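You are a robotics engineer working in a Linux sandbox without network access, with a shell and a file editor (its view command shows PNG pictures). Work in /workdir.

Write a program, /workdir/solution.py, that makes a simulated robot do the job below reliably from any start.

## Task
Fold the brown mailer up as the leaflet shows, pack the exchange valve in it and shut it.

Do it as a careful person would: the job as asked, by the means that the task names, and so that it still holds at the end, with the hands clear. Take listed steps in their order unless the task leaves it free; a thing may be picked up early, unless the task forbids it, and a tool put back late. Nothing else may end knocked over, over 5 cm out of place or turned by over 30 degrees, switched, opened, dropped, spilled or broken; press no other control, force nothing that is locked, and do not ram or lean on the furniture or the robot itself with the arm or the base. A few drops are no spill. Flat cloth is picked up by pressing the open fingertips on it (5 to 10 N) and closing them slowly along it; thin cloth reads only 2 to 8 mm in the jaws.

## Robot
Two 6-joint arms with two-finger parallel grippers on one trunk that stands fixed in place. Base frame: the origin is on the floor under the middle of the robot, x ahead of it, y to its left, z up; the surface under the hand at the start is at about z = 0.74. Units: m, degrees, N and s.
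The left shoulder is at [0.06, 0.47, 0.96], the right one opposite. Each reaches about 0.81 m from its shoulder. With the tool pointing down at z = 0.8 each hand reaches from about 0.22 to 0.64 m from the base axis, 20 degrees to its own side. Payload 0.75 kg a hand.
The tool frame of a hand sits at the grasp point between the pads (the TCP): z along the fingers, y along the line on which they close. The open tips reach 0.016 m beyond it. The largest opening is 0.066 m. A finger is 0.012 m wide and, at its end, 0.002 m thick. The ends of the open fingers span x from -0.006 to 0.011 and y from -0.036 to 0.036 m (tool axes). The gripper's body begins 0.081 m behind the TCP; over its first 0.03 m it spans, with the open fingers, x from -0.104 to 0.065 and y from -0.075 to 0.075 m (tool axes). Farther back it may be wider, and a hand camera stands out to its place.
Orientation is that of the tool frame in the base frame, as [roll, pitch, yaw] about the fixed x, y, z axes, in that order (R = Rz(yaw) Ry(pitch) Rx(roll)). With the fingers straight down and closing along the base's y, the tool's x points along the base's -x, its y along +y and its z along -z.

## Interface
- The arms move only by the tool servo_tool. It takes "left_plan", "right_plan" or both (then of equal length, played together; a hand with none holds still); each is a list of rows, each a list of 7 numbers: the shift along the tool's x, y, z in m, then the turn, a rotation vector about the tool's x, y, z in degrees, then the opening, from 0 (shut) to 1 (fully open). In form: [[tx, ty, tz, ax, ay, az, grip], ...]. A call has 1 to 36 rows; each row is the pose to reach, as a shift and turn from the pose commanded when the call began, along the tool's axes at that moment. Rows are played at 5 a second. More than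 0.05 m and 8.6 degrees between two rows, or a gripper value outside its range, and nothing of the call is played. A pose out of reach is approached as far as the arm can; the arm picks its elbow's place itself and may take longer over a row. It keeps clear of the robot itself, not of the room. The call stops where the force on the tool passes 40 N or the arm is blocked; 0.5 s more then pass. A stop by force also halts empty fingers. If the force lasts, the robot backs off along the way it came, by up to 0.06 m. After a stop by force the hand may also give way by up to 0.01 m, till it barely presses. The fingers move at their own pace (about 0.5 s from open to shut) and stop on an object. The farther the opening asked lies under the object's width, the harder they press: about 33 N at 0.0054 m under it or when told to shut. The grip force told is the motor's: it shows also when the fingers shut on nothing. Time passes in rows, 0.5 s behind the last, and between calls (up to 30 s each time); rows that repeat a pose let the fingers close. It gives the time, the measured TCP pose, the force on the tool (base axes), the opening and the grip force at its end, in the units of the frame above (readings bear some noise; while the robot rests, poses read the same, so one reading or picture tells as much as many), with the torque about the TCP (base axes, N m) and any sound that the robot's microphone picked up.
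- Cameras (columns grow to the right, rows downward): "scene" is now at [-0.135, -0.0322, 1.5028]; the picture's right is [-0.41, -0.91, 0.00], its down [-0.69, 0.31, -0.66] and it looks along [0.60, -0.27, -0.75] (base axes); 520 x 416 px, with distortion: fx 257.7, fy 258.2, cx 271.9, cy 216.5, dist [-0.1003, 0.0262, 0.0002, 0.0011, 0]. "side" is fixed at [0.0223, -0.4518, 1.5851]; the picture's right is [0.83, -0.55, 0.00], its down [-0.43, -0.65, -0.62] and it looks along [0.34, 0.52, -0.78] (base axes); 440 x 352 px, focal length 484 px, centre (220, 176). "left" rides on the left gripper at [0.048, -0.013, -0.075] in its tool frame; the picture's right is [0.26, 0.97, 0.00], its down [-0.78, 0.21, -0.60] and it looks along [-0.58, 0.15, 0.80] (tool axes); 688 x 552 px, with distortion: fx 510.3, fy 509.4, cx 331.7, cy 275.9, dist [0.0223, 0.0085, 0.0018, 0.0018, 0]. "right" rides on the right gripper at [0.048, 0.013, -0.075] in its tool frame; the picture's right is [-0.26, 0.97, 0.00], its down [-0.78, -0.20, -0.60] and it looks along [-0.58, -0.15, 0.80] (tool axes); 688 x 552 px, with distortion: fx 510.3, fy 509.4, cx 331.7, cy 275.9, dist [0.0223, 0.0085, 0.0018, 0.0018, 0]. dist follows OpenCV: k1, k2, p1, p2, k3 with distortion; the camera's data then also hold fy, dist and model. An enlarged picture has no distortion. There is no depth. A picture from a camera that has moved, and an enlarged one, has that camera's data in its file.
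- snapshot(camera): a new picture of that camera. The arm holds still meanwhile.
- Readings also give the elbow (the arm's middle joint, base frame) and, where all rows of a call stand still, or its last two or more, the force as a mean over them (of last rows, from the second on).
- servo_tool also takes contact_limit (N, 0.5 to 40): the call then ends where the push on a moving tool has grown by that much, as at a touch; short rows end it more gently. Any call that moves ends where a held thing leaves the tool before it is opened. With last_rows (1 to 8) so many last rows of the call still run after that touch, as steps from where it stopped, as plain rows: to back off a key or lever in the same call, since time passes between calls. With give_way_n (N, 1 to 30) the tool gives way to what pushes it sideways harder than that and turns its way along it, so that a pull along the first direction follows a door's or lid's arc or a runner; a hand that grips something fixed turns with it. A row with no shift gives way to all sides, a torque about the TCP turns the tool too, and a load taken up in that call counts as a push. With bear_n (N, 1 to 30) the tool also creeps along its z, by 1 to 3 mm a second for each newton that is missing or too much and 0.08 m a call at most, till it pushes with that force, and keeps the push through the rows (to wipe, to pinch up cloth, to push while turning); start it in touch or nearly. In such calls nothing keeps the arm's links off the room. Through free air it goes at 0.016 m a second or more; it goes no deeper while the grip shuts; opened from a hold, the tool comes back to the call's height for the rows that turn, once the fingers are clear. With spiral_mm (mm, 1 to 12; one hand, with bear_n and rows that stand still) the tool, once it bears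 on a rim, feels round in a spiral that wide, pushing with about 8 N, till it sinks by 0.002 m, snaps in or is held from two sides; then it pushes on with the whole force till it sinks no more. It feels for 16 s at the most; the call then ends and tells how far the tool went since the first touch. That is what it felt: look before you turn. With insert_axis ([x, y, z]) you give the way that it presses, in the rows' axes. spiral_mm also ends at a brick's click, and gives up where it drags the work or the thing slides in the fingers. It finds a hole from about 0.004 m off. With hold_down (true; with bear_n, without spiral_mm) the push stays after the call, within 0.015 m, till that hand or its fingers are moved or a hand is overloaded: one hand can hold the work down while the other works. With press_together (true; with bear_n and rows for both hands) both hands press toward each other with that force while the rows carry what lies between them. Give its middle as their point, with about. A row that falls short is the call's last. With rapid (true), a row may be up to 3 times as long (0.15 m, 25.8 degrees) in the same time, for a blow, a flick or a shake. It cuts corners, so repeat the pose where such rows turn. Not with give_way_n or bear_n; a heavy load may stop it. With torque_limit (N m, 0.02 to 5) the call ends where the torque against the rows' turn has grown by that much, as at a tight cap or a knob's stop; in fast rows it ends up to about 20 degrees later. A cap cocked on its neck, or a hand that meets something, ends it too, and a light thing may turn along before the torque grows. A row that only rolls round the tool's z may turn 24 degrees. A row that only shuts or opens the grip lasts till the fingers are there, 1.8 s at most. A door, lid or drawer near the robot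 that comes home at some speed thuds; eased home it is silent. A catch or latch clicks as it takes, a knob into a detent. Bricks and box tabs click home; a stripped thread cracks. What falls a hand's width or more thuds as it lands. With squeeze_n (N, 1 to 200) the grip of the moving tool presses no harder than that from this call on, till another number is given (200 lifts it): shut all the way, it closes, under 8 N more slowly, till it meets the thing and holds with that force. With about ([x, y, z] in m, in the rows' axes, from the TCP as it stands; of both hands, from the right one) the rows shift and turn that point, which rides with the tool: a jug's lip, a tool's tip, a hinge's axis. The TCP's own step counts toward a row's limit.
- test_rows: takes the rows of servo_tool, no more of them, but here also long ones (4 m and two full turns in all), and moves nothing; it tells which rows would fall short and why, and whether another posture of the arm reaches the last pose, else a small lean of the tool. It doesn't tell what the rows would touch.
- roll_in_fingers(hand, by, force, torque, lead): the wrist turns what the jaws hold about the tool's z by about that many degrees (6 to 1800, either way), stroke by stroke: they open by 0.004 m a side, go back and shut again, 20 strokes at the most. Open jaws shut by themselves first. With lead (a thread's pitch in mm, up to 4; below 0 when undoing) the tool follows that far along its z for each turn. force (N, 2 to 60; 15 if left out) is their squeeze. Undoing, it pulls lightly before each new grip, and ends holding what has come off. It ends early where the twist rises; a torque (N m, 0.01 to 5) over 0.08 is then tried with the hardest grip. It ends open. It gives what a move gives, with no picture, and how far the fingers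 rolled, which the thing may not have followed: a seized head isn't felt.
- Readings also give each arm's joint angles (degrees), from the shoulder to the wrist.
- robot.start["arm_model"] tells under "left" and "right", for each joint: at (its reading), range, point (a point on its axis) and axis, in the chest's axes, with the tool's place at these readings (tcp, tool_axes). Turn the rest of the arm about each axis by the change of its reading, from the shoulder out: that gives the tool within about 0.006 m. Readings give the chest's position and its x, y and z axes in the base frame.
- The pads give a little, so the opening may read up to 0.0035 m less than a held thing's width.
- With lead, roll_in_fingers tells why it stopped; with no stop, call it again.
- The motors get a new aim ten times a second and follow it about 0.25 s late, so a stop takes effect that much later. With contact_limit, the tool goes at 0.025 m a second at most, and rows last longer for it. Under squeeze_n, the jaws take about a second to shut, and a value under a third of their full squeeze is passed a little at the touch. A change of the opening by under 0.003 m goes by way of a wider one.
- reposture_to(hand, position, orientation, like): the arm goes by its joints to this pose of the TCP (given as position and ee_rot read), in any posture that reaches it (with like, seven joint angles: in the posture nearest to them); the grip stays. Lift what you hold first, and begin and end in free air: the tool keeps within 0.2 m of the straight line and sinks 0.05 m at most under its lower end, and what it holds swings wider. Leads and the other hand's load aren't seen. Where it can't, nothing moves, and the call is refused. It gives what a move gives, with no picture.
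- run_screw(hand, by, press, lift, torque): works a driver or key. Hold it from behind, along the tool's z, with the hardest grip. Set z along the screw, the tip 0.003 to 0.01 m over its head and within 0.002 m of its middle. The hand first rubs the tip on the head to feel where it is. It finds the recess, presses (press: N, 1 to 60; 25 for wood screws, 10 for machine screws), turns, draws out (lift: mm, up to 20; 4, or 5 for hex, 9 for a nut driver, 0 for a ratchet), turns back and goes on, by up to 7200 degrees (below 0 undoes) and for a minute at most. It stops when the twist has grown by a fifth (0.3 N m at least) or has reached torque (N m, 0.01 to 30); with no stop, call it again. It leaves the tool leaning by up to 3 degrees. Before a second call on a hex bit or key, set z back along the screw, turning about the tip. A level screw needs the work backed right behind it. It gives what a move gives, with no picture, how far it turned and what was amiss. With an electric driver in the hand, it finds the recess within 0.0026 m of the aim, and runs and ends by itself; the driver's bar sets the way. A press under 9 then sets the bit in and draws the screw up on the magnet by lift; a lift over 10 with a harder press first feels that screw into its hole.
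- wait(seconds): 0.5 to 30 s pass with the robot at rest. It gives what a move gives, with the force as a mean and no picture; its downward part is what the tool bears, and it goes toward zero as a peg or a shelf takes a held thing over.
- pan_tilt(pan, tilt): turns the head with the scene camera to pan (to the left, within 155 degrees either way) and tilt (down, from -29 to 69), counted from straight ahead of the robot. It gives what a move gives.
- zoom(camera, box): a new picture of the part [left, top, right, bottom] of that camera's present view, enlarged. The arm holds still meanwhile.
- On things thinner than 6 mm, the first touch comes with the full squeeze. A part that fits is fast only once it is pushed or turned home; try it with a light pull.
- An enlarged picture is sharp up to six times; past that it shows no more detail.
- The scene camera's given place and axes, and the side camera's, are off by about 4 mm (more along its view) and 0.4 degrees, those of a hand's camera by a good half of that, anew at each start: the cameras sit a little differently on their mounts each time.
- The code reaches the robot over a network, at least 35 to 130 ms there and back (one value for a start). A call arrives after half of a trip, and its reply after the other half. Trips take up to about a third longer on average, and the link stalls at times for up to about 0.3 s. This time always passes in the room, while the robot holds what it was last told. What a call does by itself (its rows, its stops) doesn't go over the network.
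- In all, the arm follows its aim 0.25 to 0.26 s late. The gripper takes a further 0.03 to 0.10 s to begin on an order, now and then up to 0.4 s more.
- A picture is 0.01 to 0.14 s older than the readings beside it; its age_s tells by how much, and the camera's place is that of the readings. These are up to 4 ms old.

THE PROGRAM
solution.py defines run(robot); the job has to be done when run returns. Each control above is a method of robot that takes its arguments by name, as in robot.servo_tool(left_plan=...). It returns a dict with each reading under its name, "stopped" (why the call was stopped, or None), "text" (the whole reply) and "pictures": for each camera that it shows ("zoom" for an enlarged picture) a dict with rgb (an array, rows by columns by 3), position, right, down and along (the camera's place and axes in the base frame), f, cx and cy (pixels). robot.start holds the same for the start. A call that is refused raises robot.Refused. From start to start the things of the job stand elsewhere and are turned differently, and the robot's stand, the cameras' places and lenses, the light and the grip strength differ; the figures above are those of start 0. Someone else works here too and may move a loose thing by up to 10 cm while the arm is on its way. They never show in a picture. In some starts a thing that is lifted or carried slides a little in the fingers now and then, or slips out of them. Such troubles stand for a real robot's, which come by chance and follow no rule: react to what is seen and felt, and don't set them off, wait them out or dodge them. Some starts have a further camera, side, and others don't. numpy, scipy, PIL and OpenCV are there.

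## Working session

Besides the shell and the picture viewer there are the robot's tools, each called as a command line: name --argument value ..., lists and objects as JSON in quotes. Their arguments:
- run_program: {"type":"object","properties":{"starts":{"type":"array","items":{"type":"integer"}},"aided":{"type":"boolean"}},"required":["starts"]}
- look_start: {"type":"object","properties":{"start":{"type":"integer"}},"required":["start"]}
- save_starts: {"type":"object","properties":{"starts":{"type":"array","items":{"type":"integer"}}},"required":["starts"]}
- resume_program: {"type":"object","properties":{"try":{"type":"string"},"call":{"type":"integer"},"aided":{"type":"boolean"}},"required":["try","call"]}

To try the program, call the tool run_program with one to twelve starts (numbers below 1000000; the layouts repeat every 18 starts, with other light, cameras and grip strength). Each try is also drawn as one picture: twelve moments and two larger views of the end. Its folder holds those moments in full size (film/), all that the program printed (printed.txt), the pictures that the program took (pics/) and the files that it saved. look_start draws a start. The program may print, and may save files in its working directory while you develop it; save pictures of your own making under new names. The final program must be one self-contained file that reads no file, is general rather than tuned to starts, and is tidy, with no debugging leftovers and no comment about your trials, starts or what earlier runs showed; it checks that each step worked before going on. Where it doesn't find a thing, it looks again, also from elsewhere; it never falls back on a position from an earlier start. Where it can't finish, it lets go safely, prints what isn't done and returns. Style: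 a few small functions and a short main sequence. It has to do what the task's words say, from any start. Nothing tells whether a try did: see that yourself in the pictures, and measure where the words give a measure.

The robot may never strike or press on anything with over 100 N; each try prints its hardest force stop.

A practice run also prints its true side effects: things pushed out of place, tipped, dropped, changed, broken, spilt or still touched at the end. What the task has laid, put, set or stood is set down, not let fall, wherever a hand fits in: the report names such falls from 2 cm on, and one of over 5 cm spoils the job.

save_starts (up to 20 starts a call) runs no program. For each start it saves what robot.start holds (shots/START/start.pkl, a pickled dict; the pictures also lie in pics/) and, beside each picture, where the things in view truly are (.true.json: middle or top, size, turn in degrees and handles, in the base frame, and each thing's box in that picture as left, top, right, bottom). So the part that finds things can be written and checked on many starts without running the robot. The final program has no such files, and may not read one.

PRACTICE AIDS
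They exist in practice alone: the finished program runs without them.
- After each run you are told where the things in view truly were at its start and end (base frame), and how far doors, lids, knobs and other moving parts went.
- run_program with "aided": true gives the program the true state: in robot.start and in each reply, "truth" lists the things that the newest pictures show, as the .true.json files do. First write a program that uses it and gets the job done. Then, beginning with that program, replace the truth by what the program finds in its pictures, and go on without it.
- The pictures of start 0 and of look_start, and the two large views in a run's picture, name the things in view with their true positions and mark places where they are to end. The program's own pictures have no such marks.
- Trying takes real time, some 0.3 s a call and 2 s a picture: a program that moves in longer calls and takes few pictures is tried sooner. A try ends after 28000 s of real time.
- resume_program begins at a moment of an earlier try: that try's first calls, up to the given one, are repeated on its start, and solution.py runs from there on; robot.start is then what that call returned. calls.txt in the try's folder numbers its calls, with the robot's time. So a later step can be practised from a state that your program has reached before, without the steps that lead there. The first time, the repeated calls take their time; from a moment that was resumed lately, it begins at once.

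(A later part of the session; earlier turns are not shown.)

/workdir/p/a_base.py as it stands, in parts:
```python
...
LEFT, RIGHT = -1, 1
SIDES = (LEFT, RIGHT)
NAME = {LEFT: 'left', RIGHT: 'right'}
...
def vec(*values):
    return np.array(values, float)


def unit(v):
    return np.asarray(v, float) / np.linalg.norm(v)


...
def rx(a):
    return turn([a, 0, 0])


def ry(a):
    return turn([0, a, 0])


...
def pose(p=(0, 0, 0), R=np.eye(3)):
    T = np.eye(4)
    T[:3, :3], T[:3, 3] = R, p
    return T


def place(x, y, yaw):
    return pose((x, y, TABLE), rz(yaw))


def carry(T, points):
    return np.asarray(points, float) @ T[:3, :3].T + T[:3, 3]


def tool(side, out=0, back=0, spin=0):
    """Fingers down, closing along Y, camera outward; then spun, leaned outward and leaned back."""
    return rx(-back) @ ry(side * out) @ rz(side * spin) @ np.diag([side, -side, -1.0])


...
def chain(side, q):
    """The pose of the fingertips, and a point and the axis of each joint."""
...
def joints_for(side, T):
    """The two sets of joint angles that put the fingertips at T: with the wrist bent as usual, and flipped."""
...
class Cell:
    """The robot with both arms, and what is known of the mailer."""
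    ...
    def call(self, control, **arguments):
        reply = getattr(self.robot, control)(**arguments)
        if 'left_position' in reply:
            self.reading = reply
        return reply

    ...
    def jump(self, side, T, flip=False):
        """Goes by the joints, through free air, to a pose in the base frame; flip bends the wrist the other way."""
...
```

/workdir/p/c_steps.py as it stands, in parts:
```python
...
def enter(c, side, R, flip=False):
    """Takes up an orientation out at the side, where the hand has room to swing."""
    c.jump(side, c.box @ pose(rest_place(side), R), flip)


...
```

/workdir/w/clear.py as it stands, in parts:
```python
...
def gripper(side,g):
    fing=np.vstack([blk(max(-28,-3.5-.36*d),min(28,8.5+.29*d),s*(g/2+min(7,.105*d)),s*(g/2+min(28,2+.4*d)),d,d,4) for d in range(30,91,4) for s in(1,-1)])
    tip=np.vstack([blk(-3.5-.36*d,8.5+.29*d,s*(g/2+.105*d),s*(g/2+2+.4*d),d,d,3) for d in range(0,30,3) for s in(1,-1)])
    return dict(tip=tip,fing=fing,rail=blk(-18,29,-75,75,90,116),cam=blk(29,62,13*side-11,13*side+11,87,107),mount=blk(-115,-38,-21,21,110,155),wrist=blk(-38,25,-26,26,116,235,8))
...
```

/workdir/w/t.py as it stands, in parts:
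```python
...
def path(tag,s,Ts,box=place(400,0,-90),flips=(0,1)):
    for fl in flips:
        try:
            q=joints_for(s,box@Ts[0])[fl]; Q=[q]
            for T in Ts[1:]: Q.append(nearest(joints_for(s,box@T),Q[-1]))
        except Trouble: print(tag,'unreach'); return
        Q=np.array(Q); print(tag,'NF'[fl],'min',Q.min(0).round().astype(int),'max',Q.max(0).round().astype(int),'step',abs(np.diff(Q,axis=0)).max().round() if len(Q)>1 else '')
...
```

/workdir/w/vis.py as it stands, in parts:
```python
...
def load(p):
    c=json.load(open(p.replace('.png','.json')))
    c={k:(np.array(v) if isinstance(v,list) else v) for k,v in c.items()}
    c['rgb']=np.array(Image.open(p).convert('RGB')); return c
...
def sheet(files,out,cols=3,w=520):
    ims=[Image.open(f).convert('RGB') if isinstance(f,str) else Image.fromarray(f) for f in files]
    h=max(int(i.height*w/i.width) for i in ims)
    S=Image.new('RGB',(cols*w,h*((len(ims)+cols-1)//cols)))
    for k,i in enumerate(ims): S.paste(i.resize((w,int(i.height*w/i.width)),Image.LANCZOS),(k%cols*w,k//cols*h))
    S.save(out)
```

```bash
cd /workdir; cat > w/calsel.py <<'E'
import sys,json; sys.path.insert(0,'/workdir/w')
from clear import *
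half=[(0,-117),(95,-117),(124,-113.3),(149.8,-99.2),(149.8,-62),(219,-53.5),(219,53.5),(150,60),(149.8,99.2),(124,113.3),(95,117),(112,133),(136,168),(136,207.5),(87.5,224.5),(82.5,260),(76,277),(60,283),(0,283)]
O=np.array(half+[(-x,y) for x,y in half[::-1]][1:],float); PT=[];NM=[]
for a,b in zip(O[:-1],O[1:]):
    n=max(1,int(np.linalg.norm(b-a)/12)); PT+=[(*(a+(b-a)*(k+.5)/n),3) for k in range(n)]; NM+=[(*unit(b-a),0)]*n
PT=np.array(PT);NM=np.array(NM)
LAY=[]
for k in range(18):
    m=[t for t in json.load(open(f'/workdir/shots/{k}/pics/000_scene.true.json'))['things'] if t['name']=='brown mailer'][0]; LAY.append(place(1000*m['centre'][0],1000*m['centre'][1],m['yaw']))
def cam(s): return pose((48,13*s,-91),np.c_[(-.26*s,.966,0),(-.775,-.208*s,-.6),(-.58,-.155*s,.8)])
def jac(s,q,camera):
    T,P,A=chain(s,q); p=(T@cam(s))[:3,3] if camera else T[:3,3]
    J=np.zeros((6,15)); J[:3,:6]=np.radians(np.cross(A,p-P)).T; J[3:,:6]=A.T; J[:3,6:9]=np.eye(3)
    if camera: J[:3,9:12]=T[:3,:3]; J[3:,12:]=T[:3,:3]
    return J,T
F=place(400,0,-90); s=RIGHT
work=[(pose((128,0,0),tool(s,25)),0),(pose((100,-30,30),ry(10)@tool(s,0,12,90)),1),(pose((219,0,0),ry(45)@tool(s,0,0,90)),1),(pose((111,60,130),tool(s,78)),1),(pose((22,-20,0),tool(s,32,0,70)),0),(pose((40,-70,30),tool(s,0,-20)),0),(pose((100,80,0),rx(-90)@tool(s,78)),1)]
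WQ=[joints_for(s,F@T)[fl] for T,fl in work]; W={s:np.vstack([jac(s,q,0)[0][:3] for q in WQ]) for s in SIDES}
def info(s,q):
    J,T=jac(s,q,1); C=T@cam(s); out=[]; ns=[]
    for B in LAY:
        d=carry(B,PT)-C[:3,3]; L=d@C[:3,:3]; u=L[:,:2]/L[:,2:]*510+(332,276)
        ok=(L[:,2]>50)&(u[:,0]>15)&(u[:,0]<673)&(u[:,1]>15)&((u[:,1]<110)|((abs(u[:,0]-332)<150)&(u[:,1]<535)))
        n=np.cross(d,NM@B[:3,:3].T)[ok]; n/=np.linalg.norm(n,axis=1)[:,None]; r=np.linalg.norm(d[ok],axis=1)[:,None]
        A=np.c_[n/r,np.radians(np.cross(d[ok]/r,n))]*510/1.0
        cov=np.linalg.inv(A.T@A+1e-6*np.eye(6))+np.diag([.25]*3+[.06]*3)**2
        out.append(J.T@np.linalg.inv(cov)@J); ns.append(ok.sum())
    return np.array(out),np.array(ns)
rs=np.random.RandomState(0); C=[]; GP=np.vstack(list(gripper(s,66).values()))[::5]
while len(C)<500:
    q=np.round(rs.uniform((35,-5,40,-140,-85,-150),(85,55,125,100,95,120))/5)*5; T,P,_=chain(s,q); c=T@cam(s); a=c[:3,2]
    if a[2]>-.6 or abs(q[4])<15: continue
    h=c[:3,3]+a*(740-c[2,3])/a[2]
    if not(330<h[0]<480 and -130<h[1]<130): continue
    G=carry(T,GP)
    if not 110<G[:,2].min()-740<260 or G[:,0].max()>500 or G[:,1].max()>20 or P[3,0]>380 or np.hypot(np.maximum(G[:,0]-176,0),np.maximum(G[:,2]-835,0)).min()<60: continue
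    I=[info(t,q) for t in SIDES]; n=np.r_[I[0][1],I[1][1]]
    if np.percentile(n,10)<22: continue
    C.append((q,np.array([i[0] for i in I]),n,G[:,2].min()-740))
P=np.diag(1/np.r_[2,1,1,4,4,4,8,8,4,2.5,2.5,2.5,.25,.25,.25]**2); WW=np.array([W[t].T@W[t] for t in SIDES])[:,None]
def cost(S): return np.sqrt((np.linalg.inv(P+sum(C[i][1] for i in S))*WW).sum((2,3))/len(work))
S=[]
for n in range(7): S.append(min(range(len(C)),key=lambda i:(cost(S+[i])**2).mean()))
for it in range(2):
    for k in range(7): S[k]=min(range(len(C)),key=lambda i:(cost(S[:k]+S[k+1:]+[i])**2).mean())
import itertools
q0=vec(30,10,90,0,80,20)
S=min(itertools.permutations(S),key=lambda p:abs(np.diff([q0]+[C[i][0] for i in p],axis=0)).max(1).sum())
for i in S: print(tuple(C[i][0].astype(int).tolist()),C[i][2].min(),int(C[i][2].mean()),int(C[i][3]))
print(cost(S).mean(),cost(S).max())
for a,b in zip(S[:-1],S[1:]):
    G=np.vstack([carry(chain(s,C[a][0]+(C[b][0]-C[a][0])*t)[0],GP) for t in np.linspace(0,1,20)]); print(int(G[:,2].min()-740),int(G[:,0].max()),int(G[:,1].max()),int(np.hypot(np.maximum(G[:,0]-176,0),np.maximum(G[:,2]-835,0)).min()))
E
time python w/calsel.py
```

```text
(50, 30, 70, 10, 90, 25) 4 29 184
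(85, -5, 110, -20, 70, 10) 29 54 232
(55, 25, 70, -25, 95, -70) 21 30 246
(80, 15, 115, -80, 40, -140) 6 40 148
(35, -5, 125, -20, 25, -90) 37 57 182
(35, 15, 120, -85, -15, -55) 29 40 115
(85, 15, 120, 75, -50, 90) 24 44 156
0.7480051420010427 0.8503836960336
184 470 11 125
232 441 15 137
148 441 2 70
148 442 -2 70
115 475 -110 126
115 458 44 62
real	0m22.777s
user	0m22.750s
sys	0m0.080s
```

```bash
cd /workdir; cat > p/e6.py <<'E'
VIEWS=((35,-5,125,-20,25,-90),(35,15,120,-85,-15,-55),(80,15,115,-80,40,-140),(55,25,70,-25,95,-70),(50,30,70,10,90,25),(85,-5,110,-20,70,10),(85,15,120,75,-50,90),(60,5,115,30,30,-60))
def run(robot):
    c=Cell(robot); c.box=place(360,0,-90); D=[]
    for s in SIDES: enter(c,s,tool(s,25))
    c.call('pan_tilt',pan=0,tilt=52)
    def shot(control,**a):
        r=c.call(control,**a); D.append((control,a,r))
    shot('zoom',camera='scene',box=[140,110,400,318])
    m=c.truth['brown mailer']; B=place(1000*m['centre'][0],1000*m['centre'][1],m['yaw'])
    p=robot.start['pictures']['scene']; z=D[0][2]['pictures']['zoom']
    def px(P):
        d=P/1000-np.array(z['position']); return p['cx']+p['f']*(d@z['right'])/(d@z['along']),p['cy']+p['f']*(d@z['down'])/(d@z['along'])
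    u,v=px(carry(B,(0,70,0))); shot('zoom',camera='scene',box=[int(u-70),int(v-56),int(u+70),int(v+56)])
    u,v=px(1000*vec(*c.truth['exchange valve']['centre'])); shot('zoom',camera='scene',box=[int(u-43),int(v-35),int(u+43),int(v+35)])
    for s in SIDES:
        for k,q in enumerate(VIEWS):
            c.jump(s,chain(s,vec(*q))[0],q[4]<0); shot('snapshot',camera=NAME[s])
            if k==2: c.call('wait',seconds=.5); shot('snapshot',camera=NAME[s])
        enter(c,s,tool(s,25))
    shot('zoom',camera='scene',box=[140,110,400,318])
    pickle.dump(({k:v for k,v in robot.start.items()},D),open('data.pkl','wb'))
E
./mk p/e6.py
```

```text
(no output)
```

run_program --starts '[0,2,4,6,7,9,12,16]' --aided true

```text
start 0: the program ran to its end; ended at 46 s after 45 calls; force stops 0; side effects: none; picture: runs/061_start0/film.png
truly, at the start (base frame, m): brown mailer middle [0.287, -0.005, 0.741], turned -66.0 degrees; exchange valve middle [0.435, -0.263, 0.763], turned -63.0 degrees; brown mailer inside top [0.29, -0.003, 0.743], turned -66.0 degrees; brown mailer back wall middle [0.367, 0.031, 0.741], turned to -0.0 degrees (shut 90.0, open 0.0); brown mailer left back ear middle [0.317, 0.141, 0.741], turned to 0.0 degrees (shut 90.0, open 0.0); brown mailer left lid wing middle [0.403, 0.166, 0.741], turned to 0.0 degrees (shut 90.0, open 0.0); brown mailer lid middle [0.446, 0.066, 0.741], turned to -0.0 degrees (shut 90.0, open 0.0); brown mailer left outer wall middle [0.235, 0.112, 0.741], turned to -0.0 degrees (shut 90.0, open 0.0); brown mailer left wall top middle [0.222, 0.141, 0.741], turned to 0.0 degrees (shut 90.0, open 0.0); brown mailer left inner wall middle [0.209, 0.17, 0.741], turned to 0.0 degrees (shut 90.0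, open 0.0); brown mailer tuck flap middle [0.522, 0.1, 0.741], turned to -0.0 degrees (shut 90.0, open 0.0); brown mailer right back ear middle [0.415, -0.08, 0.741], turned to 0.0 degrees (shut 90.0, open 0.0); brown mailer front wall middle [0.206, -0.04, 0.741], turned to 0.0 degrees (shut 90.0, open 0.0); brown mailer right lid wing middle [0.491, -0.032, 0.741], turned to 0.0 degrees (shut 90.0, open 0.0); brown mailer right inner wall middle [0.364, -0.18, 0.741], turned to 0.0 degrees (shut 90.0, open 0.0); brown mailer right outer wall middle [0.338, -0.121, 0.741], turned to -0.0 degrees (shut 90.0, open 0.0)
truly, at the end (base frame, m): brown mailer middle [0.287, -0.005, 0.741], turned -66.0 degrees; exchange valve middle [0.435, -0.263, 0.763], turned -63.0 degrees; brown mailer inside top [0.29, -0.003, 0.743], turned -66.0 degrees; brown mailer right inner wall middle [0.364, -0.18, 0.741], turned to 0.0 degrees (shut 90.0, open 0.0); brown mailer left lid wing middle [0.403, 0.166, 0.741], turned to 0.0 degrees (shut 90.0, open 0.0); brown mailer right wall top middle [0.352, -0.151, 0.741], turned to 0.0 degrees (shut 90.0, open 0.0); brown mailer left back ear middle [0.317, 0.141, 0.741], turned to 0.0 degrees (shut 90.0, open 0.0); brown mailer right front ear middle [0.257, -0.151, 0.741], turned to -0.0 degrees (shut 90.0, open 0.0); brown mailer right outer wall middle [0.338, -0.121, 0.741], turned to -0.0 degrees (shut 90.0, open 0.0); brown mailer left inner wall middle [0.209, 0.17, 0.741], turned to 0.0 degrees (shut 90.0, open 0.0); brown mailer left wall top middle [0.222, 0.141, 0.741], turned to 0.0 degrees (shut 90.0, open 0.0); brown mailer left outer wall middle [0.235, 0.112, 0.741], turned to -0.0 degrees (shut 90.0, open 0.0);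 brown mailer right back ear middle [0.415, -0.08, 0.741], turned to 0.0 degrees (shut 90.0, open 0.0); brown mailer lid middle [0.446, 0.066, 0.741], turned to -0.0 degrees (shut 90.0, open 0.0); brown mailer tuck flap middle [0.522, 0.1, 0.741], turned to -0.0 degrees (shut 90.0, open 0.0); brown mailer back wall middle [0.367, 0.031, 0.741], turned to -0.0 degrees (shut 90.0, open 0.0)
truly, parts that move: brown mailer back wall turns from 90 (shut) to 0 (open) degrees: -0 at the start, -0 to -0 on the way, -0 at the end; brown mailer left back ear turns from 90 (shut) to 0 (open) degrees: 0 at the start, 0 to 0 on the way, 0 at the end; brown mailer left lid wing turns from 90 (shut) to 0 (open) degrees: 0 at the start, 0 to 0 on the way, 0 at the end; brown mailer lid turns from 90 (shut) to 0 (open) degrees: -0 at the start, -0 to -0 on the way, -0 at the end; brown mailer left outer wall turns from 90 (shut) to 0 (open) degrees: -0 at the start, -0 to -0 on the way, -0 at the end; brown mailer left wall top turns from 90 (shut) to 0 (open) degrees: 0 at the start, 0 to 0 on the way, 0 at the end; brown mailer left inner wall turns from 90 (shut) to 0 (open) degrees: 0 at the start, 0 to 0 on the way, 0 at the end; brown mailer tuck flap turns from 90 (shut) to 0 (open) degrees: -0 at the start, -0 to -0 on the way, -0 at the end

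start 2: the program ran to its end; ended at 48 s after 45 calls; force stops 0; side effects: none; picture: runs/061_start2/film.png
truly, at the start (base frame, m): brown mailer middle [0.373, 0.084, 0.741], turned -58.0 degrees; exchange valve middle [0.346, -0.184, 0.763], turned 104.0 degrees; brown mailer inside top [0.377, 0.086, 0.743], turned -58.0 degrees; brown mailer left back ear middle [0.383, 0.233, 0.741], turned to 0.0 degrees (shut 90.0, open 0.0); brown mailer left outer wall middle [0.306, 0.192, 0.741], turned to -0.0 degrees (shut 90.0, open 0.0); brown mailer left wall top middle [0.289, 0.22, 0.741], turned to 0.0 degrees (shut 90.0, open 0.0); brown mailer left inner wall middle [0.272, 0.247, 0.741], turned to 0.0 degrees (shut 90.0, open 0.0); brown mailer back wall middle [0.448, 0.131, 0.741], turned to -0.0 degrees (shut 90.0, open 0.0); brown mailer left lid wing middle [0.465, 0.269, 0.741], turned to 0.0 degrees (shut 90.0, open 0.0); brown mailer left front ear middle [0.236, 0.141, 0.741], turned to -0.0 degrees (shut 90.0, open 0.0); brown mailer right front ear middle [0.364, -0.065, 0.741], turned to -0.0 degrees (shut 90.0, open 0.0); brown mailer lid middle [0.521, 0.176, 0.741], turned to -0.0 degrees (shut 90.0, open 0.0); brown mailer front wall middle [0.299, 0.038, 0.741], turned to 0.0 degrees (shut 90.0, open 0.0); brown mailer right wall top middle [0.458, -0.052, 0.741], turned to 0.0 degrees (shut 90.0, open 0.0); brown mailer right outer wall middle [0.441, -0.024, 0.741], turned to -0.0 degrees (shut 90.0, open 0.0); brown mailer right inner wall middle [0.475, -0.079, 0.741], turned to 0.0 degrees (shut 90.0, open 0.0)
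truly, at the end (base frame, m): brown mailer middle [0.373, 0.084, 0.741], turned -58.0 degrees; exchange valve middle [0.346, -0.184, 0.763], turned 104.0 degrees; brown mailer inside top [0.377, 0.086, 0.743], turned -58.0 degrees; brown mailer left back ear middle [0.383, 0.233, 0.741], turned to 0.0 degrees (shut 90.0, open 0.0); brown mailer left inner wall middle [0.272, 0.247, 0.741], turned to 0.0 degrees (shut 90.0, open 0.0); brown mailer left wall top middle [0.289, 0.22, 0.741], turned to 0.0 degrees (shut 90.0, open 0.0); brown mailer left outer wall middle [0.306, 0.192, 0.741], turned to -0.0 degrees (shut 90.0, open 0.0); brown mailer left lid wing middle [0.465, 0.269, 0.741], turned to 0.0 degrees (shut 90.0, open 0.0); brown mailer left front ear middle [0.236, 0.141, 0.741], turned to -0.0 degrees (shut 90.0, open 0.0); brown mailer back wall middle [0.448, 0.131, 0.741], turned to -0.0 degrees (shut 90.0, open 0.0); brown mailer lid middle [0.521, 0.176, 0.741], turned to -0.0 degrees (shut 90.0, open 0.0); brown mailer right front ear middle [0.364, -0.065, 0.741], turned to -0.0 degrees (shut 90.0, open 0.0); brown mailer right inner wall middle [0.475, -0.079, 0.741], turned to 0.0 degrees (shut 90.0, open 0.0); brown mailer tuck flap middle [0.591, 0.22, 0.741], turned to -0.0 degrees (shut 90.0, open 0.0); brown mailer front wall middle [0.299, 0.038, 0.741], turned to 0.0 degrees (shut 90.0, open 0.0); brown mailer right wall top middle [0.458, -0.052, 0.741], turned to 0.0 degrees (shut 90.0, open 0.0)
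truly, parts that move: brown mailer left back ear turns from 90 (shut) to 0 (open) degrees: 0 at the start, 0 to 0 on the way, 0 at the end; brown mailer left outer wall turns from 90 (shut) to 0 (open) degrees: -0 at the start, -0 to -0 on the way, -0 at the end; brown mailer left wall top turns from 90 (shut) to 0 (open) degrees: 0 at the start, 0 to 0 on the way, 0 at the end; brown mailer left inner wall turns from 90 (shut) to 0 (open) degrees: 0 at the start, 0 to 0 on the way, 0 at the end; brown mailer back wall turns from 90 (shut) to 0 (open) degrees: -0 at the start, -0 to -0 on the way, -0 at the end; brown mailer left lid wing turns from 90 (shut) to 0 (open) degrees: 0 at the start, 0 to 0 on the way, 0 at the end; brown mailer left front ear turns from 90 (shut) to 0 (open) degrees: -0 at the start, -0 to -0 on the way, -0 at the end; brown mailer right front ear turns from 90 (shut) to 0 (open) degrees: -0 at the start, -0 to -0 on the way, -0 at the end

start 4: the program ran to its end; ended at 47 s after 45 calls; force stops 0; side effects: none; picture: runs/061_start4/film.png
truly, at the start (base frame, m): brown mailer middle [0.32, 0.021, 0.741], turned -83.0 degrees; exchange valve middle [0.491, -0.175, 0.763], turned 6.0 degrees; brown mailer inside top [0.324, 0.021, 0.743], turned -83.0 degrees; brown mailer right wall top middle [0.339, -0.138, 0.741], turned to 0.0 degrees (shut 90.0, open 0.0); brown mailer right inner wall middle [0.342, -0.17, 0.741], turned to 0.0 degrees (shut 90.0, open 0.0); brown mailer right outer wall middle [0.335, -0.106, 0.741], turned to -0.0 degrees (shut 90.0, open 0.0); brown mailer right front ear middle [0.248, -0.109, 0.741], turned to -0.0 degrees (shut 90.0, open 0.0); brown mailer left outer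 wall middle [0.306, 0.148, 0.741], turned to -0.0 degrees (shut 90.0, open 0.0); brown mailer left back ear middle [0.393, 0.151, 0.741], turned to 0.0 degrees (shut 90.0, open 0.0); brown mailer left wall top middle [0.302, 0.18, 0.741], turned to 0.0 degrees (shut 90.0, open 0.0); brown mailer right back ear middle [0.42, -0.09, 0.741], turned to 0.0 degrees (shut 90.0, open 0.0); brown mailer left inner wall middle [0.299, 0.211, 0.741], turned to 0.0 degrees (shut 90.0, open 0.0); brown mailer left front ear middle [0.221, 0.131, 0.741], turned to -0.0 degrees (shut 90.0, open 0.0); brown mailer back wall middle [0.408, 0.031, 0.741], turned to -0.0 degrees (shut 90.0, open 0.0); brown mailer front wall middle [0.233, 0.011, 0.741], turned to 0.0 degrees (shut 90.0, open 0.0); brown mailer left lid wing middle [0.483, 0.148, 0.741], turned to 0.0 degrees (shut 90.0, open 0.0)
truly, at the end (base frame, m): brown mailer middle [0.32, 0.021, 0.741], turned -83.0 degrees; exchange valve middle [0.491, -0.175, 0.763], turned 6.0 degrees; brown mailer inside top [0.324, 0.021, 0.743], turned -83.0 degrees; brown mailer left inner wall middle [0.299, 0.211, 0.741], turned to 0.0 degrees (shut 90.0, open 0.0); brown mailer left wall top middle [0.302, 0.18, 0.741], turned to 0.0 degrees (shut 90.0, open 0.0); brown mailer right inner wall middle [0.342, -0.17, 0.741], turned to 0.0 degrees (shut 90.0, open 0.0); brown mailer left outer wall middle [0.306, 0.148, 0.741], turned to -0.0 degrees (shut 90.0, open 0.0); brown mailer left back ear middle [0.393, 0.151, 0.741], turned to 0.0 degrees (shut 90.0, open 0.0); brown mailer right wall top middle [0.339, -0.138, 0.741], turned to 0.0 degrees (shut 90.0, open 0.0); brown mailer right outer wall middle [0.335, -0.106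, 0.741], turned to -0.0 degrees (shut 90.0, open 0.0); brown mailer left front ear middle [0.221, 0.131, 0.741], turned to -0.0 degrees (shut 90.0, open 0.0); brown mailer left lid wing middle [0.483, 0.148, 0.741], turned to 0.0 degrees (shut 90.0, open 0.0); brown mailer right front ear middle [0.248, -0.109, 0.741], turned to -0.0 degrees (shut 90.0, open 0.0); brown mailer right back ear middle [0.42, -0.09, 0.741], turned to 0.0 degrees (shut 90.0, open 0.0); brown mailer back wall middle [0.408, 0.031, 0.741], turned to -0.0 degrees (shut 90.0, open 0.0); brown mailer right lid wing middle [0.507, -0.067, 0.741], turned to 0.0 degrees (shut 90.0, open 0.0)
truly, parts that move: brown mailer right wall top turns from 90 (shut) to 0 (open) degrees: 0 at the start, 0 to 0 on the way, 0 at the end; brown mailer right inner wall turns from 90 (shut) to 0 (open) degrees: 0 at the start, 0 to 0 on the way, 0 at the end; brown mailer right outer wall turns from 90 (shut) to 0 (open) degrees: -0 at the start, -0 to -0 on the way, -0 at the end; brown mailer right front ear turns from 90 (shut) to 0 (open) degrees: -0 at the start, -0 to -0 on the way, -0 at the end; brown mailer left outer wall turns from 90 (shut) to 0 (open) degrees: -0 at the start, -0 to -0 on the way, -0 at the end; brown mailer left back ear turns from 90 (shut) to 0 (open) degrees: 0 at the start, 0 to 0 on the way, 0 at the end; brown mailer left wall top turns from 90 (shut) to 0 (open) degrees: 0 at the start, 0 to 0 on the way, 0 at the end; brown mailer right back ear turns from 90 (shut) to 0 (open) degrees: 0 at the start, 0 to 0 on the way, 0 at the end

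start 6: the program ran to its end; ended at 47 s after 45 calls; force stops 0; side effects: none; picture: runs/061_start6/film.png
truly, at the start (base frame, m): brown mailer middle [0.335, 0.174, 0.741], turned -121.0 degrees; exchange valve middle [0.417, -0.123, 0.763], turned -163.0 degrees; brown mailer inside top [0.339, 0.172, 0.743], turned -121.0 degrees; brown mailer right inner wall middle [0.238, 0.009, 0.741], turned to 0.0 degrees (shut 90.0, open 0.0); brown mailer right wall top middle [0.254, 0.037, 0.741], turned to 0.0 degrees (shut 90.0, open 0.0); brown mailer right back ear middle [0.349, 0.026, 0.741], turned to 0.0 degrees (shut 90.0, open 0.0); brown mailer right outer wall middle [0.271, 0.065, 0.741], turned to -0.0 degrees (shut 90.0, open 0.0); brown mailer right lid wing middle [0.432, -0.008, 0.741], turned to 0.0 degrees (shut 90.0, open 0.0); brown mailer left outer wall middle [0.4, 0.284, 0.741], turned to -0.0 degrees (shut 90.0, open 0.0); brown mailer left wall top middle [0.417, 0.312, 0.741], turned to 0.0 degrees (shut 90.0, open 0.0); brown mailer left inner wall middle [0.433, 0.339, 0.741], turned to 0.0 degrees (shut 90.0, open 0.0); brown mailer right front ear middle [0.199, 0.114, 0.741], turned to -0.0 degrees (shut 90.0, open 0.0); brown mailer left front ear middle [0.322, 0.323, 0.741], turned to -0.0 degrees (shut 90.0, open 0.0); brown mailer left back ear middle [0.472, 0.235, 0.741], turned to 0.0 degrees (shut 90.0, open 0.0); brown mailer back wall middle [0.411, 0.13, 0.741], turned to -0.0 degrees (shut 90.0, open 0.0); brown mailer front wall middle [0.26, 0.219, 0.741], turned to 0.0 degrees (shut 90.0, open 0.0)
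truly, at the end (base frame, m): brown mailer middle [0.335, 0.174, 0.741], turned -121.0 degrees; exchange valve middle [0.417, -0.123, 0.763], turned -163.0 degrees; brown mailer inside top [0.339, 0.172, 0.743], turned -121.0 degrees; brown mailer left front ear middle [0.322, 0.323, 0.741], turned to -0.0 degrees (shut 90.0, open 0.0); brown mailer left outer wall middle [0.4, 0.284, 0.741], turned to -0.0 degrees (shut 90.0, open 0.0); brown mailer left wall top middle [0.417, 0.312, 0.741], turned to 0.0 degrees (shut 90.0, open 0.0); brown mailer left inner wall middle [0.433, 0.339, 0.741], turned to 0.0 degrees (shut 90.0, open 0.0); brown mailer front wall middle [0.26, 0.219, 0.741], turned to 0.0 degrees (shut 90.0, open 0.0); brown mailer left back ear middle [0.472, 0.235, 0.741], turned to 0.0 degrees (shut 90.0, open 0.0); brown mailer back wall middle [0.411, 0.13, 0.741], turned to -0.0 degrees (shut 90.0, open 0.0); brown mailer left lid wing middle [0.542, 0.178, 0.741], turned to 0.0 degrees (shut 90.0, open 0.0); brown mailer right front ear middle [0.199, 0.114, 0.741], turned to -0.0 degrees (shut 90.0, open 0.0); brown mailer right outer wall middle [0.271, 0.065, 0.741], turned to -0.0 degrees (shut 90.0, open 0.0); brown mailer lid middle [0.486, 0.086, 0.741], turned to -0.0 degrees (shut 90.0, open 0.0); brown mailer right back ear middle [0.349, 0.026, 0.741], turned to 0.0 degrees (shut 90.0, open 0.0); brown mailer right wall top middle [0.254, 0.037, 0.741], turned to 0.0 degrees (shut 90.0, open 0.0)
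truly, parts that move: brown mailer right inner wall turns from 90 (shut) to 0 (open) degrees: 0 at the start, 0 to 0 on the way, 0 at the end; brown mailer right wall top turns from 90 (shut) to 0 (open) degrees: 0 at the start, 0 to 0 on the way, 0 at the end; brown mailer right back ear turns from 90 (shut) to 0 (open) degrees: 0 at the start, 0 to 0 on the way, 0 at the end; brown mailer right outer wall turns from 90 (shut) to 0 (open) degrees: -0 at the start, -0 to -0 on the way, -0 at the end; brown mailer right lid wing turns from 90 (shut) to 0 (open) degrees: 0 at the start, 0 to 0 on the way, 0 at the end; brown mailer left outer wall turns from 90 (shut) to 0 (open) degrees: -0 at the start, -0 to -0 on the way, -0 at the end; brown mailer left wall top turns from 90 (shut) to 0 (open) degrees: 0 at the start, 0 to 0 on the way, 0 at the end; brown mailer left inner wall turns from 90 (shut) to 0 (open) degrees: 0 at the start, 0 to 0 on the way, 0 at the end

start 7: the program ran to its end; ended at 48 s after 45 calls; force stops 0; side effects: none; picture: runs/061_start7/film.png
truly, at the start (base frame, m): brown mailer middle [0.283, 0.228, 0.741], turned -122.0 degrees; exchange valve middle [0.423, -0.093, 0.763], turned 27.0 degrees; brown mailer inside top [0.287, 0.226, 0.743], turned -122.0 degrees; brown mailer right back ear middle [0.293, 0.079, 0.741], turned to 0.0 degrees (shut 90.0, open 0.0); brown mailer right lid wing middle [0.375, 0.043, 0.741], turned to 0.0 degrees (shut 90.0, open 0.0); brown mailer left front ear middle [0.274, 0.376, 0.741], turned to -0.0 degrees (shut 90.0, open 0.0); brown mailer left outer wall middle [0.351, 0.336, 0.741], turned to -0.0 degrees (shut 90.0, open 0.0); brown mailer left wall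 top middle [0.368, 0.363, 0.741], turned to 0.0 degrees (shut 90.0, open 0.0); brown mailer right inner wall middle [0.182, 0.065, 0.741], turned to 0.0 degrees (shut 90.0, open 0.0); brown mailer right wall top middle [0.198, 0.092, 0.741], turned to 0.0 degrees (shut 90.0, open 0.0); brown mailer left inner wall middle [0.385, 0.39, 0.741], turned to 0.0 degrees (shut 90.0, open 0.0); brown mailer right outer wall middle [0.216, 0.12, 0.741], turned to -0.0 degrees (shut 90.0, open 0.0); brown mailer front wall middle [0.209, 0.274, 0.741], turned to 0.0 degrees (shut 90.0, open 0.0); brown mailer left back ear middle [0.421, 0.284, 0.741], turned to 0.0 degrees (shut 90.0, open 0.0); brown mailer back wall middle [0.358, 0.181, 0.741], turned to -0.0 degrees (shut 90.0, open 0.0); brown mailer lid middle [0.431, 0.135, 0.741], turned to -0.0 degrees (shut 90.0, open 0.0)
truly, at the end (base frame, m): brown mailer middle [0.283, 0.228, 0.741], turned -122.0 degrees; exchange valve middle [0.423, -0.093, 0.763], turned 27.0 degrees; brown mailer inside top [0.287, 0.226, 0.743], turned -122.0 degrees; brown mailer left outer wall middle [0.351, 0.336, 0.741], turned to -0.0 degrees (shut 90.0, open 0.0); brown mailer left wall top middle [0.368, 0.363, 0.741], turned to 0.0 degrees (shut 90.0, open 0.0); brown mailer left back ear middle [0.421, 0.284, 0.741], turned to 0.0 degrees (shut 90.0, open 0.0); brown mailer left inner wall middle [0.385, 0.39, 0.741], turned to 0.0 degrees (shut 90.0, open 0.0); brown mailer left front ear middle [0.274, 0.376, 0.741], turned to -0.0 degrees (shut 90.0, open 0.0); brown mailer back wall middle [0.358, 0.181, 0.741], turned to -0.0 degrees (shut 90.0, open 0.0); brown mailer front wall middle [0.209, 0.274, 0.741], turned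 to 0.0 degrees (shut 90.0, open 0.0); brown mailer left lid wing middle [0.49, 0.227, 0.741], turned to 0.0 degrees (shut 90.0, open 0.0); brown mailer lid middle [0.431, 0.135, 0.741], turned to -0.0 degrees (shut 90.0, open 0.0); brown mailer right outer wall middle [0.216, 0.12, 0.741], turned to -0.0 degrees (shut 90.0, open 0.0); brown mailer right back ear middle [0.293, 0.079, 0.741], turned to 0.0 degrees (shut 90.0, open 0.0); brown mailer right wall top middle [0.198, 0.092, 0.741], turned to 0.0 degrees (shut 90.0, open 0.0); brown mailer right lid wing middle [0.375, 0.043, 0.741], turned to 0.0 degrees (shut 90.0, open 0.0)
truly, parts that move: brown mailer right back ear turns from 90 (shut) to 0 (open) degrees: 0 at the start, 0 to 0 on the way, 0 at the end; brown mailer right lid wing turns from 90 (shut) to 0 (open) degrees: 0 at the start, 0 to 0 on the way, 0 at the end; brown mailer left front ear turns from 90 (shut) to 0 (open) degrees: -0 at the start, -0 to -0 on the way, -0 at the end; brown mailer left outer wall turns from 90 (shut) to 0 (open) degrees: -0 at the start, -0 to -0 on the way, -0 at the end; brown mailer left wall top turns from 90 (shut) to 0 (open) degrees: 0 at the start, 0 to 0 on the way, 0 at the end; brown mailer right inner wall turns from 90 (shut) to 0 (open) degrees: 0 at the start, 0 to 0 on the way, 0 at the end; brown mailer right wall top turns from 90 (shut) to 0 (open) degrees: 0 at the start, 0 to 0 on the way, 0 at the end; brown mailer left inner wall turns from 90 (shut) to 0 (open) degrees: 0 at the start, 0 to 0 on the way, 0 at the end

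start 9: the program ran to its end; ended at 49 s after 45 calls; force stops 0; side effects: none; picture: runs/061_start9/film.png
truly, at the start (base frame, m): brown mailer middle [0.331, 0.122, 0.741], turned -91.0 degrees; exchange valve middle [0.255, -0.172, 0.763], turned 132.0 degrees; brown mailer inside top [0.335, 0.122, 0.743], turned -91.0 degrees; brown mailer left outer wall middle [0.333, 0.25, 0.741], turned to -0.0 degrees (shut 90.0, open 0.0); brown mailer left back ear middle [0.42, 0.242, 0.741], turned to 0.0 degrees (shut 90.0, open 0.0); brown mailer left wall top middle [0.334, 0.282, 0.741], turned to 0.0 degrees (shut 90.0, open 0.0); brown mailer back wall middle [0.419, 0.121, 0.741], turned to -0.0 degrees (shut 90.0, open 0.0); brown mailer left inner wall middle [0.334, 0.314, 0.741], turned to 0.0 degrees (shut 90.0, open 0.0); brown mailer left front ear middle [0.246, 0.245, 0.741], turned to -0.0 degrees (shut 90.0, open 0.0); brown mailer front wall middle [0.243, 0.124, 0.741], turned to 0.0 degrees (shut 90.0, open 0.0); brown mailer left lid wing middle [0.508, 0.227, 0.741], turned to 0.0 degrees (shut 90.0, open 0.0); brown mailer lid middle [0.505, 0.119, 0.741], turned to -0.0 degrees (shut 90.0, open 0.0); brown mailer right back ear middle [0.415, 0.0, 0.741], turned to 0.0 degrees (shut 90.0, open 0.0); brown mailer right outer wall middle [0.328, -0.005, 0.741], turned to -0.0 degrees (shut 90.0, open 0.0); brown mailer right front ear middle [0.242, 0.003, 0.741], turned to -0.0 degrees (shut 90.0, open 0.0); brown mailer right lid wing middle [0.504, 0.011, 0.741], turned to 0.0 degrees (shut 90.0, open 0.0)
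truly, at the end (base frame, m): brown mailer middle [0.331, 0.122, 0.741], turned -91.0 degrees; exchange valve middle [0.255, -0.172, 0.763], turned 132.0 degrees; brown mailer inside top [0.335, 0.122, 0.743], turned -91.0 degrees; brown mailer left wall top middle [0.334, 0.282, 0.741], turned to 0.0 degrees (shut 90.0, open 0.0); brown mailer left inner wall middle [0.334, 0.314, 0.741], turned to 0.0 degrees (shut 90.0, open 0.0); brown mailer left outer wall middle [0.333, 0.25, 0.741], turned to -0.0 degrees (shut 90.0, open 0.0); brown mailer left back ear middle [0.42, 0.242, 0.741], turned to 0.0 degrees (shut 90.0, open 0.0); brown mailer left front ear middle [0.246, 0.245, 0.741], turned to -0.0 degrees (shut 90.0, open 0.0); brown mailer left lid wing middle [0.508, 0.227, 0.741], turned to 0.0 degrees (shut 90.0, open 0.0); brown mailer back wall middle [0.419, 0.121, 0.741], turned to -0.0 degrees (shut 90.0, open 0.0); brown mailer front wall middle [0.243, 0.124, 0.741], turned to 0.0 degrees (shut 90.0, open 0.0); brown mailer right inner wall middle [0.327, -0.069, 0.741], turned to 0.0 degrees (shut 90.0, open 0.0); brown mailer lid middle [0.505, 0.119, 0.741], turned to -0.0 degrees (shut 90.0, open 0.0); brown mailer right wall top middle [0.328, -0.037, 0.741], turned to 0.0 degrees (shut 90.0, open 0.0); brown mailer right outer wall middle [0.328, -0.005, 0.741], turned to -0.0 degrees (shut 90.0, open 0.0); brown mailer tuck flap middle [0.588, 0.117, 0.741], turned to -0.0 degrees (shut 90.0, open 0.0)
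truly, parts that move: brown mailer left outer wall turns from 90 (shut) to 0 (open) degrees: -0 at the start, -0 to -0 on the way, -0 at the end; brown mailer left back ear turns from 90 (shut) to 0 (open) degrees: 0 at the start, 0 to 0 on the way, 0 at the end; brown mailer left wall top turns from 90 (shut) to 0 (open) degrees: 0 at the start, 0 to 0 on the way, 0 at the end; brown mailer back wall turns from 90 (shut) to 0 (open) degrees: -0 at the start, -0 to -0 on the way, -0 at the end; brown mailer left inner wall turns from 90 (shut) to 0 (open) degrees: 0 at the start, 0 to 0 on the way, 0 at the end; brown mailer left front ear turns from 90 (shut) to 0 (open) degrees: -0 at the start, -0 to -0 on the way, -0 at the end; brown mailer front wall turns from 90 (shut) to 0 (open) degrees: 0 at the start, 0 to 0 on the way, 0 at the end; brown mailer left lid wing turns from 90 (shut) to 0 (open) degrees: 0 at the start, 0 to 0 on the way, 0 at the end

start 12: the program ran to its end; ended at 49 s after 45 calls; force stops 0; side effects: none; picture: runs/061_start12/film.png
truly, at the start (base frame, m): brown mailer middle [0.252, 0.181, 0.741], turned -104.0 degrees; exchange valve middle [0.503, -0.156, 0.763], turned -174.0 degrees; brown mailer inside top [0.256, 0.18, 0.743], turned -104.0 degrees; brown mailer left back ear middle [0.365, 0.278, 0.741], turned to 0.0 degrees (shut 90.0, open 0.0); brown mailer left lid wing middle [0.448, 0.245, 0.741], turned to 0.0 degrees (shut 90.0, open 0.0); brown mailer left inner wall middle [0.297, 0.367, 0.741], turned to 0.0 degrees (shut 90.0, open 0.0); brown mailer left wall top middle [0.29, 0.337, 0.741], turned to 0.0 degrees (shut 90.0, open 0.0); brown mailer left outer wall middle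 [0.282, 0.305, 0.741], turned to -0.0 degrees (shut 90.0, open 0.0); armature needle middle [0.515, -0.783, 0.769], turned -90.0 degrees; valve parts block middle [0.515, -0.805, 0.755], turned -90.0 degrees; valve body middle [0.405, -0.857, 0.758], turned -90.0 degrees; brown mailer back wall middle [0.338, 0.16, 0.741], turned to -0.0 degrees (shut 90.0, open 0.0); brown mailer lid middle [0.422, 0.14, 0.741], turned to -0.0 degrees (shut 90.0, open 0.0); brown mailer left front ear middle [0.196, 0.319, 0.741], turned to -0.0 degrees (shut 90.0, open 0.0); brown mailer tuck flap middle [0.502, 0.121, 0.741], turned to -0.0 degrees (shut 90.0, open 0.0); leaflet middle [0.711, 0.164, 0.873], turned -91.0 degrees
truly, at the end (base frame, m): brown mailer middle [0.252, 0.181, 0.741], turned -104.0 degrees; exchange valve middle [0.503, -0.156, 0.763], turned -174.0 degrees; brown mailer inside top [0.256, 0.18, 0.743], turned -104.0 degrees; brown mailer left back ear middle [0.365, 0.278, 0.741], turned to 0.0 degrees (shut 90.0, open 0.0); brown mailer left outer wall middle [0.282, 0.305, 0.741], turned to -0.0 degrees (shut 90.0, open 0.0); brown mailer left wall top middle [0.29, 0.337, 0.741], turned to 0.0 degrees (shut 90.0, open 0.0); brown mailer left inner wall middle [0.297, 0.367, 0.741], turned to 0.0 degrees (shut 90.0, open 0.0); brown mailer left lid wing middle [0.448, 0.245, 0.741], turned to 0.0 degrees (shut 90.0, open 0.0); brown mailer back wall middle [0.338, 0.16, 0.741], turned to -0.0 degrees (shut 90.0, open 0.0); brown mailer left front ear middle [0.196, 0.319, 0.741], turned to -0.0 degrees (shut 90.0, open 0.0); brown mailer lid middle [0.422, 0.14, 0.741], turned to -0.0 degrees (shut 90.0, open 0.0); brown mailer front wall middle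 [0.167, 0.202, 0.741], turned to 0.0 degrees (shut 90.0, open 0.0); brown mailer tuck flap middle [0.502, 0.121, 0.741], turned to -0.0 degrees (shut 90.0, open 0.0); brown mailer right back ear middle [0.308, 0.043, 0.741], turned to 0.0 degrees (shut 90.0, open 0.0); brown mailer right lid wing middle [0.397, 0.034, 0.741], turned to 0.0 degrees (shut 90.0, open 0.0); brown mailer right outer wall middle [0.222, 0.057, 0.741], turned to -0.0 degrees (shut 90.0, open 0.0)
truly, parts that move: brown mailer left back ear turns from 90 (shut) to 0 (open) degrees: 0 at the start, 0 to 0 on the way, 0 at the end; brown mailer left lid wing turns from 90 (shut) to 0 (open) degrees: 0 at the start, 0 to 0 on the way, 0 at the end; brown mailer left inner wall turns from 90 (shut) to 0 (open) degrees: 0 at the start, 0 to 0 on the way, 0 at the end; brown mailer left wall top turns from 90 (shut) to 0 (open) degrees: 0 at the start, 0 to 0 on the way, 0 at the end; brown mailer left outer wall turns from 90 (shut) to 0 (open) degrees: -0 at the start, -0 to -0 on the way, -0 at the end; brown mailer back wall turns from 90 (shut) to 0 (open) degrees: -0 at the start, -0 to -0 on the way, -0 at the end; brown mailer lid turns from 90 (shut) to 0 (open) degrees: -0 at the start, -0 to -0 on the way, -0 at the end; brown mailer left front ear turns from 90 (shut) to 0 (open) degrees: -0 at the start, -0 to -0 on the way, -0 at the end

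start 16: the program ran to its end; ended at 45 s after 45 calls; force stops 0; side effects: none; picture: runs/061_start16/film.png
truly, at the start (base frame, m): brown mailer middle [0.396, 0.105, 0.741], turned -59.0 degrees; exchange valve middle [0.577, -0.202, 0.763], turned 105.0 degrees; brown mailer inside top [0.399, 0.107, 0.743], turned -59.0 degrees; brown mailer left outer wall middle [0.329, 0.214, 0.741], turned to -0.0 degrees (shut 90.0, open 0.0); brown mailer left back ear middle [0.407, 0.253, 0.741], turned to 0.0 degrees (shut 90.0, open 0.0); brown mailer left wall top middle [0.313, 0.241, 0.741], turned to 0.0 degrees (shut 90.0, open 0.0); brown mailer back wall middle [0.471, 0.151, 0.741], turned to -0.0 degrees (shut 90.0, open 0.0); brown mailer left inner wall middle [0.296, 0.268, 0.741], turned to 0.0 degrees (shut 90.0, open 0.0); brown mailer left front ear middle [0.259, 0.163, 0.741], turned to -0.0 degrees (shut 90.0, open 0.0); brown mailer front wall middle [0.321, 0.059, 0.741], turned to 0.0 degrees (shut 90.0, open 0.0); brown mailer left lid wing middle [0.489, 0.289, 0.741], turned to 0.0 degrees (shut 90.0, open 0.0); brown mailer lid middle [0.545, 0.196, 0.741], turned to -0.0 degrees (shut 90.0, open 0.0); valve body middle [0.505, -0.957, 0.758], turned -90.0 degrees; armature needle middle [0.615, -0.883, 0.769], turned -90.0 degrees; brown mailer right outer wall middle [0.462, -0.004, 0.741], turned to -0.0 degrees (shut 90.0, open 0.0); brown mailer right back ear middle [0.533, 0.047, 0.741], turned to 0.0 degrees (shut 90.0, open 0.0)
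truly, at the end (base frame, m): brown mailer middle [0.396, 0.105, 0.741], turned -59.0 degrees; exchange valve middle [0.577, -0.202, 0.763], turned 105.0 degrees; brown mailer inside top [0.399, 0.107, 0.743], turned -59.0 degrees; brown mailer left inner wall middle [0.296, 0.268, 0.741], turned to 0.0 degrees (shut 90.0, open 0.0); brown mailer left wall top middle [0.313, 0.241, 0.741], turned to 0.0 degrees (shut 90.0, open 0.0); brown mailer left back ear middle [0.407, 0.253, 0.741], turned to 0.0 degrees (shut 90.0, open 0.0); brown mailer left outer wall middle [0.329, 0.214, 0.741], turned to -0.0 degrees (shut 90.0, open 0.0); brown mailer left lid wing middle [0.489, 0.289, 0.741], turned to 0.0 degrees (shut 90.0, open 0.0); brown mailer left front ear middle [0.259, 0.163, 0.741], turned to -0.0 degrees (shut 90.0, open 0.0); brown mailer back wall middle [0.471, 0.151, 0.741], turned to -0.0 degrees (shut 90.0, open 0.0); brown mailer lid middle [0.545, 0.196, 0.741], turned to -0.0 degrees (shut 90.0, open 0.0); brown mailer front wall middle [0.321, 0.059, 0.741], turned to 0.0 degrees (shut 90.0, open 0.0); brown mailer right front ear middle [0.385, -0.044, 0.741], turned to -0.0 degrees (shut 90.0, open 0.0); brown mailer tuck flap middle [0.615, 0.239, 0.741], turned to -0.0 degrees (shut 90.0, open 0.0); brown mailer right inner wall middle [0.496, -0.059, 0.741], turned to 0.0 degrees (shut 90.0, open 0.0); brown mailer right wall top middle [0.479, -0.032, 0.741], turned to 0.0 degrees (shut 90.0, open 0.0)
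truly, parts that move: brown mailer left outer wall turns from 90 (shut) to 0 (open) degrees: -0 at the start, -0 to -0 on the way, -0 at the end; brown mailer left back ear turns from 90 (shut) to 0 (open) degrees: 0 at the start, 0 to 0 on the way, 0 at the end; brown mailer left wall top turns from 90 (shut) to 0 (open) degrees: 0 at the start, 0 to 0 on the way, 0 at the end; brown mailer back wall turns from 90 (shut) to 0 (open) degrees: -0 at the start, -0 to -0 on the way, -0 at the end; brown mailer left inner wall turns from 90 (shut) to 0 (open) degrees: 0 at the start, 0 to 0 on the way, 0 at the end; brown mailer left front ear turns from 90 (shut) to 0 (open) degrees: -0 at the start, -0 to -0 on the way, -0 at the end; brown mailer front wall turns from 90 (shut) to 0 (open) degrees: 0 at the start, 0 to 0 on the way, 0 at the end; brown mailer left lid wing turns from 90 (shut) to 0 (open) degrees: 0 at the start, 0 to 0 on the way, 0 at the end
```

```bash
cd /workdir; stat -c '%n %y' runs/061*/{solution.py,data.pkl} | cut -c1-60; df -h . | tail -1
```

```text
runs/061_start0/solution.py 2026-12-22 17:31:29.139394023 +0
runs/061_start12/solution.py 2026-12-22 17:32:02.652791697 +
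runs/061_start16/solution.py 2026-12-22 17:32:00.520972416 +
runs/061_start2/solution.py 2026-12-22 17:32:02.024997611 +0
runs/061_start4/solution.py 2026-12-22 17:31:30.382420166 +0
runs/061_start6/solution.py 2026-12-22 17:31:29.701485804 +0
runs/061_start7/solution.py 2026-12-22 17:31:26.652376808 +0
runs/061_start9/solution.py 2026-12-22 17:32:01.948341815 +0
runs/061_start0/data.pkl 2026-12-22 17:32:43.207317633 +0000
runs/061_start12/data.pkl 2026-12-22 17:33:04.727318298 +000
runs/061_start16/data.pkl 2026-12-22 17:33:00.339318162 +000
runs/061_start2/data.pkl 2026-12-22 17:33:01.639318203 +0000
runs/061_start4/data.pkl 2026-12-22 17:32:41.391317577 +0000
runs/061_start6/data.pkl 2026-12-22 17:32:40.798025946 +0000
runs/061_start7/data.pkl 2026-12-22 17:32:41.819317590 +0000
runs/061_start9/data.pkl 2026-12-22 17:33:02.343318224 +0000
/dev/vda        252G  2.0G   80G   3% /
```

```bash
cd /workdir
python - <<'E'
import sys,pickle; sys.path.insert(0,'w')
from vis import *
st,D=pickle.load(open('runs/061_start12/data.pkl','rb'))
P=[list(r['pictures'].values())[0]['rgb'] for _,_,r in D]
sheet(P[:5]+P[6:14]+P[15:18],'w/a.png',4,322)
r=D[3][2]; print({k:v for k,v in r['pictures']['left'].items() if k!='rgb'}); print([k for k in r]); print({k:v for k,v in st['pictures']['scene'].items() if k!='rgb'})
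print([D[i][2]['left_position'] for i in (5,6)],[D[i][2]['left_ee_rot'] for i in (5,6)], np.abs(P[5].astype(int)-P[6]).mean())
E
```

```text
{'position': array([0.3972, 0.3165, 1.0212]), 'right': array([ 0.629 , -0.5172,  0.5803]), 'down': array([-0.7661, -0.5391,  0.3499]), 'along': array([ 0.1319, -0.6647, -0.7354]), 'f': 510.3, 'cx': 331.7, 'cy': 275.9, 'fy': 509.4, 'dist': array([0.0223, 0.0085, 0.0018, 0.0018, 0.    ]), 'model': 'radial', 'age_s': 0.014}
['stopped', 'text', 'taken', 'truth', 'pictures']
{'position': array([-0.1468, -0.0088,  1.4825]), 'right': array([-0.1453, -0.9894,  0.    ]), 'down': array([-0.8987,  0.132 , -0.4182]), 'along': array([ 0.4137, -0.0608, -0.9084]), 'f': 252.2, 'cx': 271.9, 'cy': 216.5, 'fy': 252.7, 'dist': array([-0.1003,  0.0262,  0.0002,  0.0011,  0.    ]), 'model': 'radial', 'age_s': 0.028}Traceback (most recent call last):
  File "<stdin>", line 7, in <module>
KeyError: 'left_position'
```

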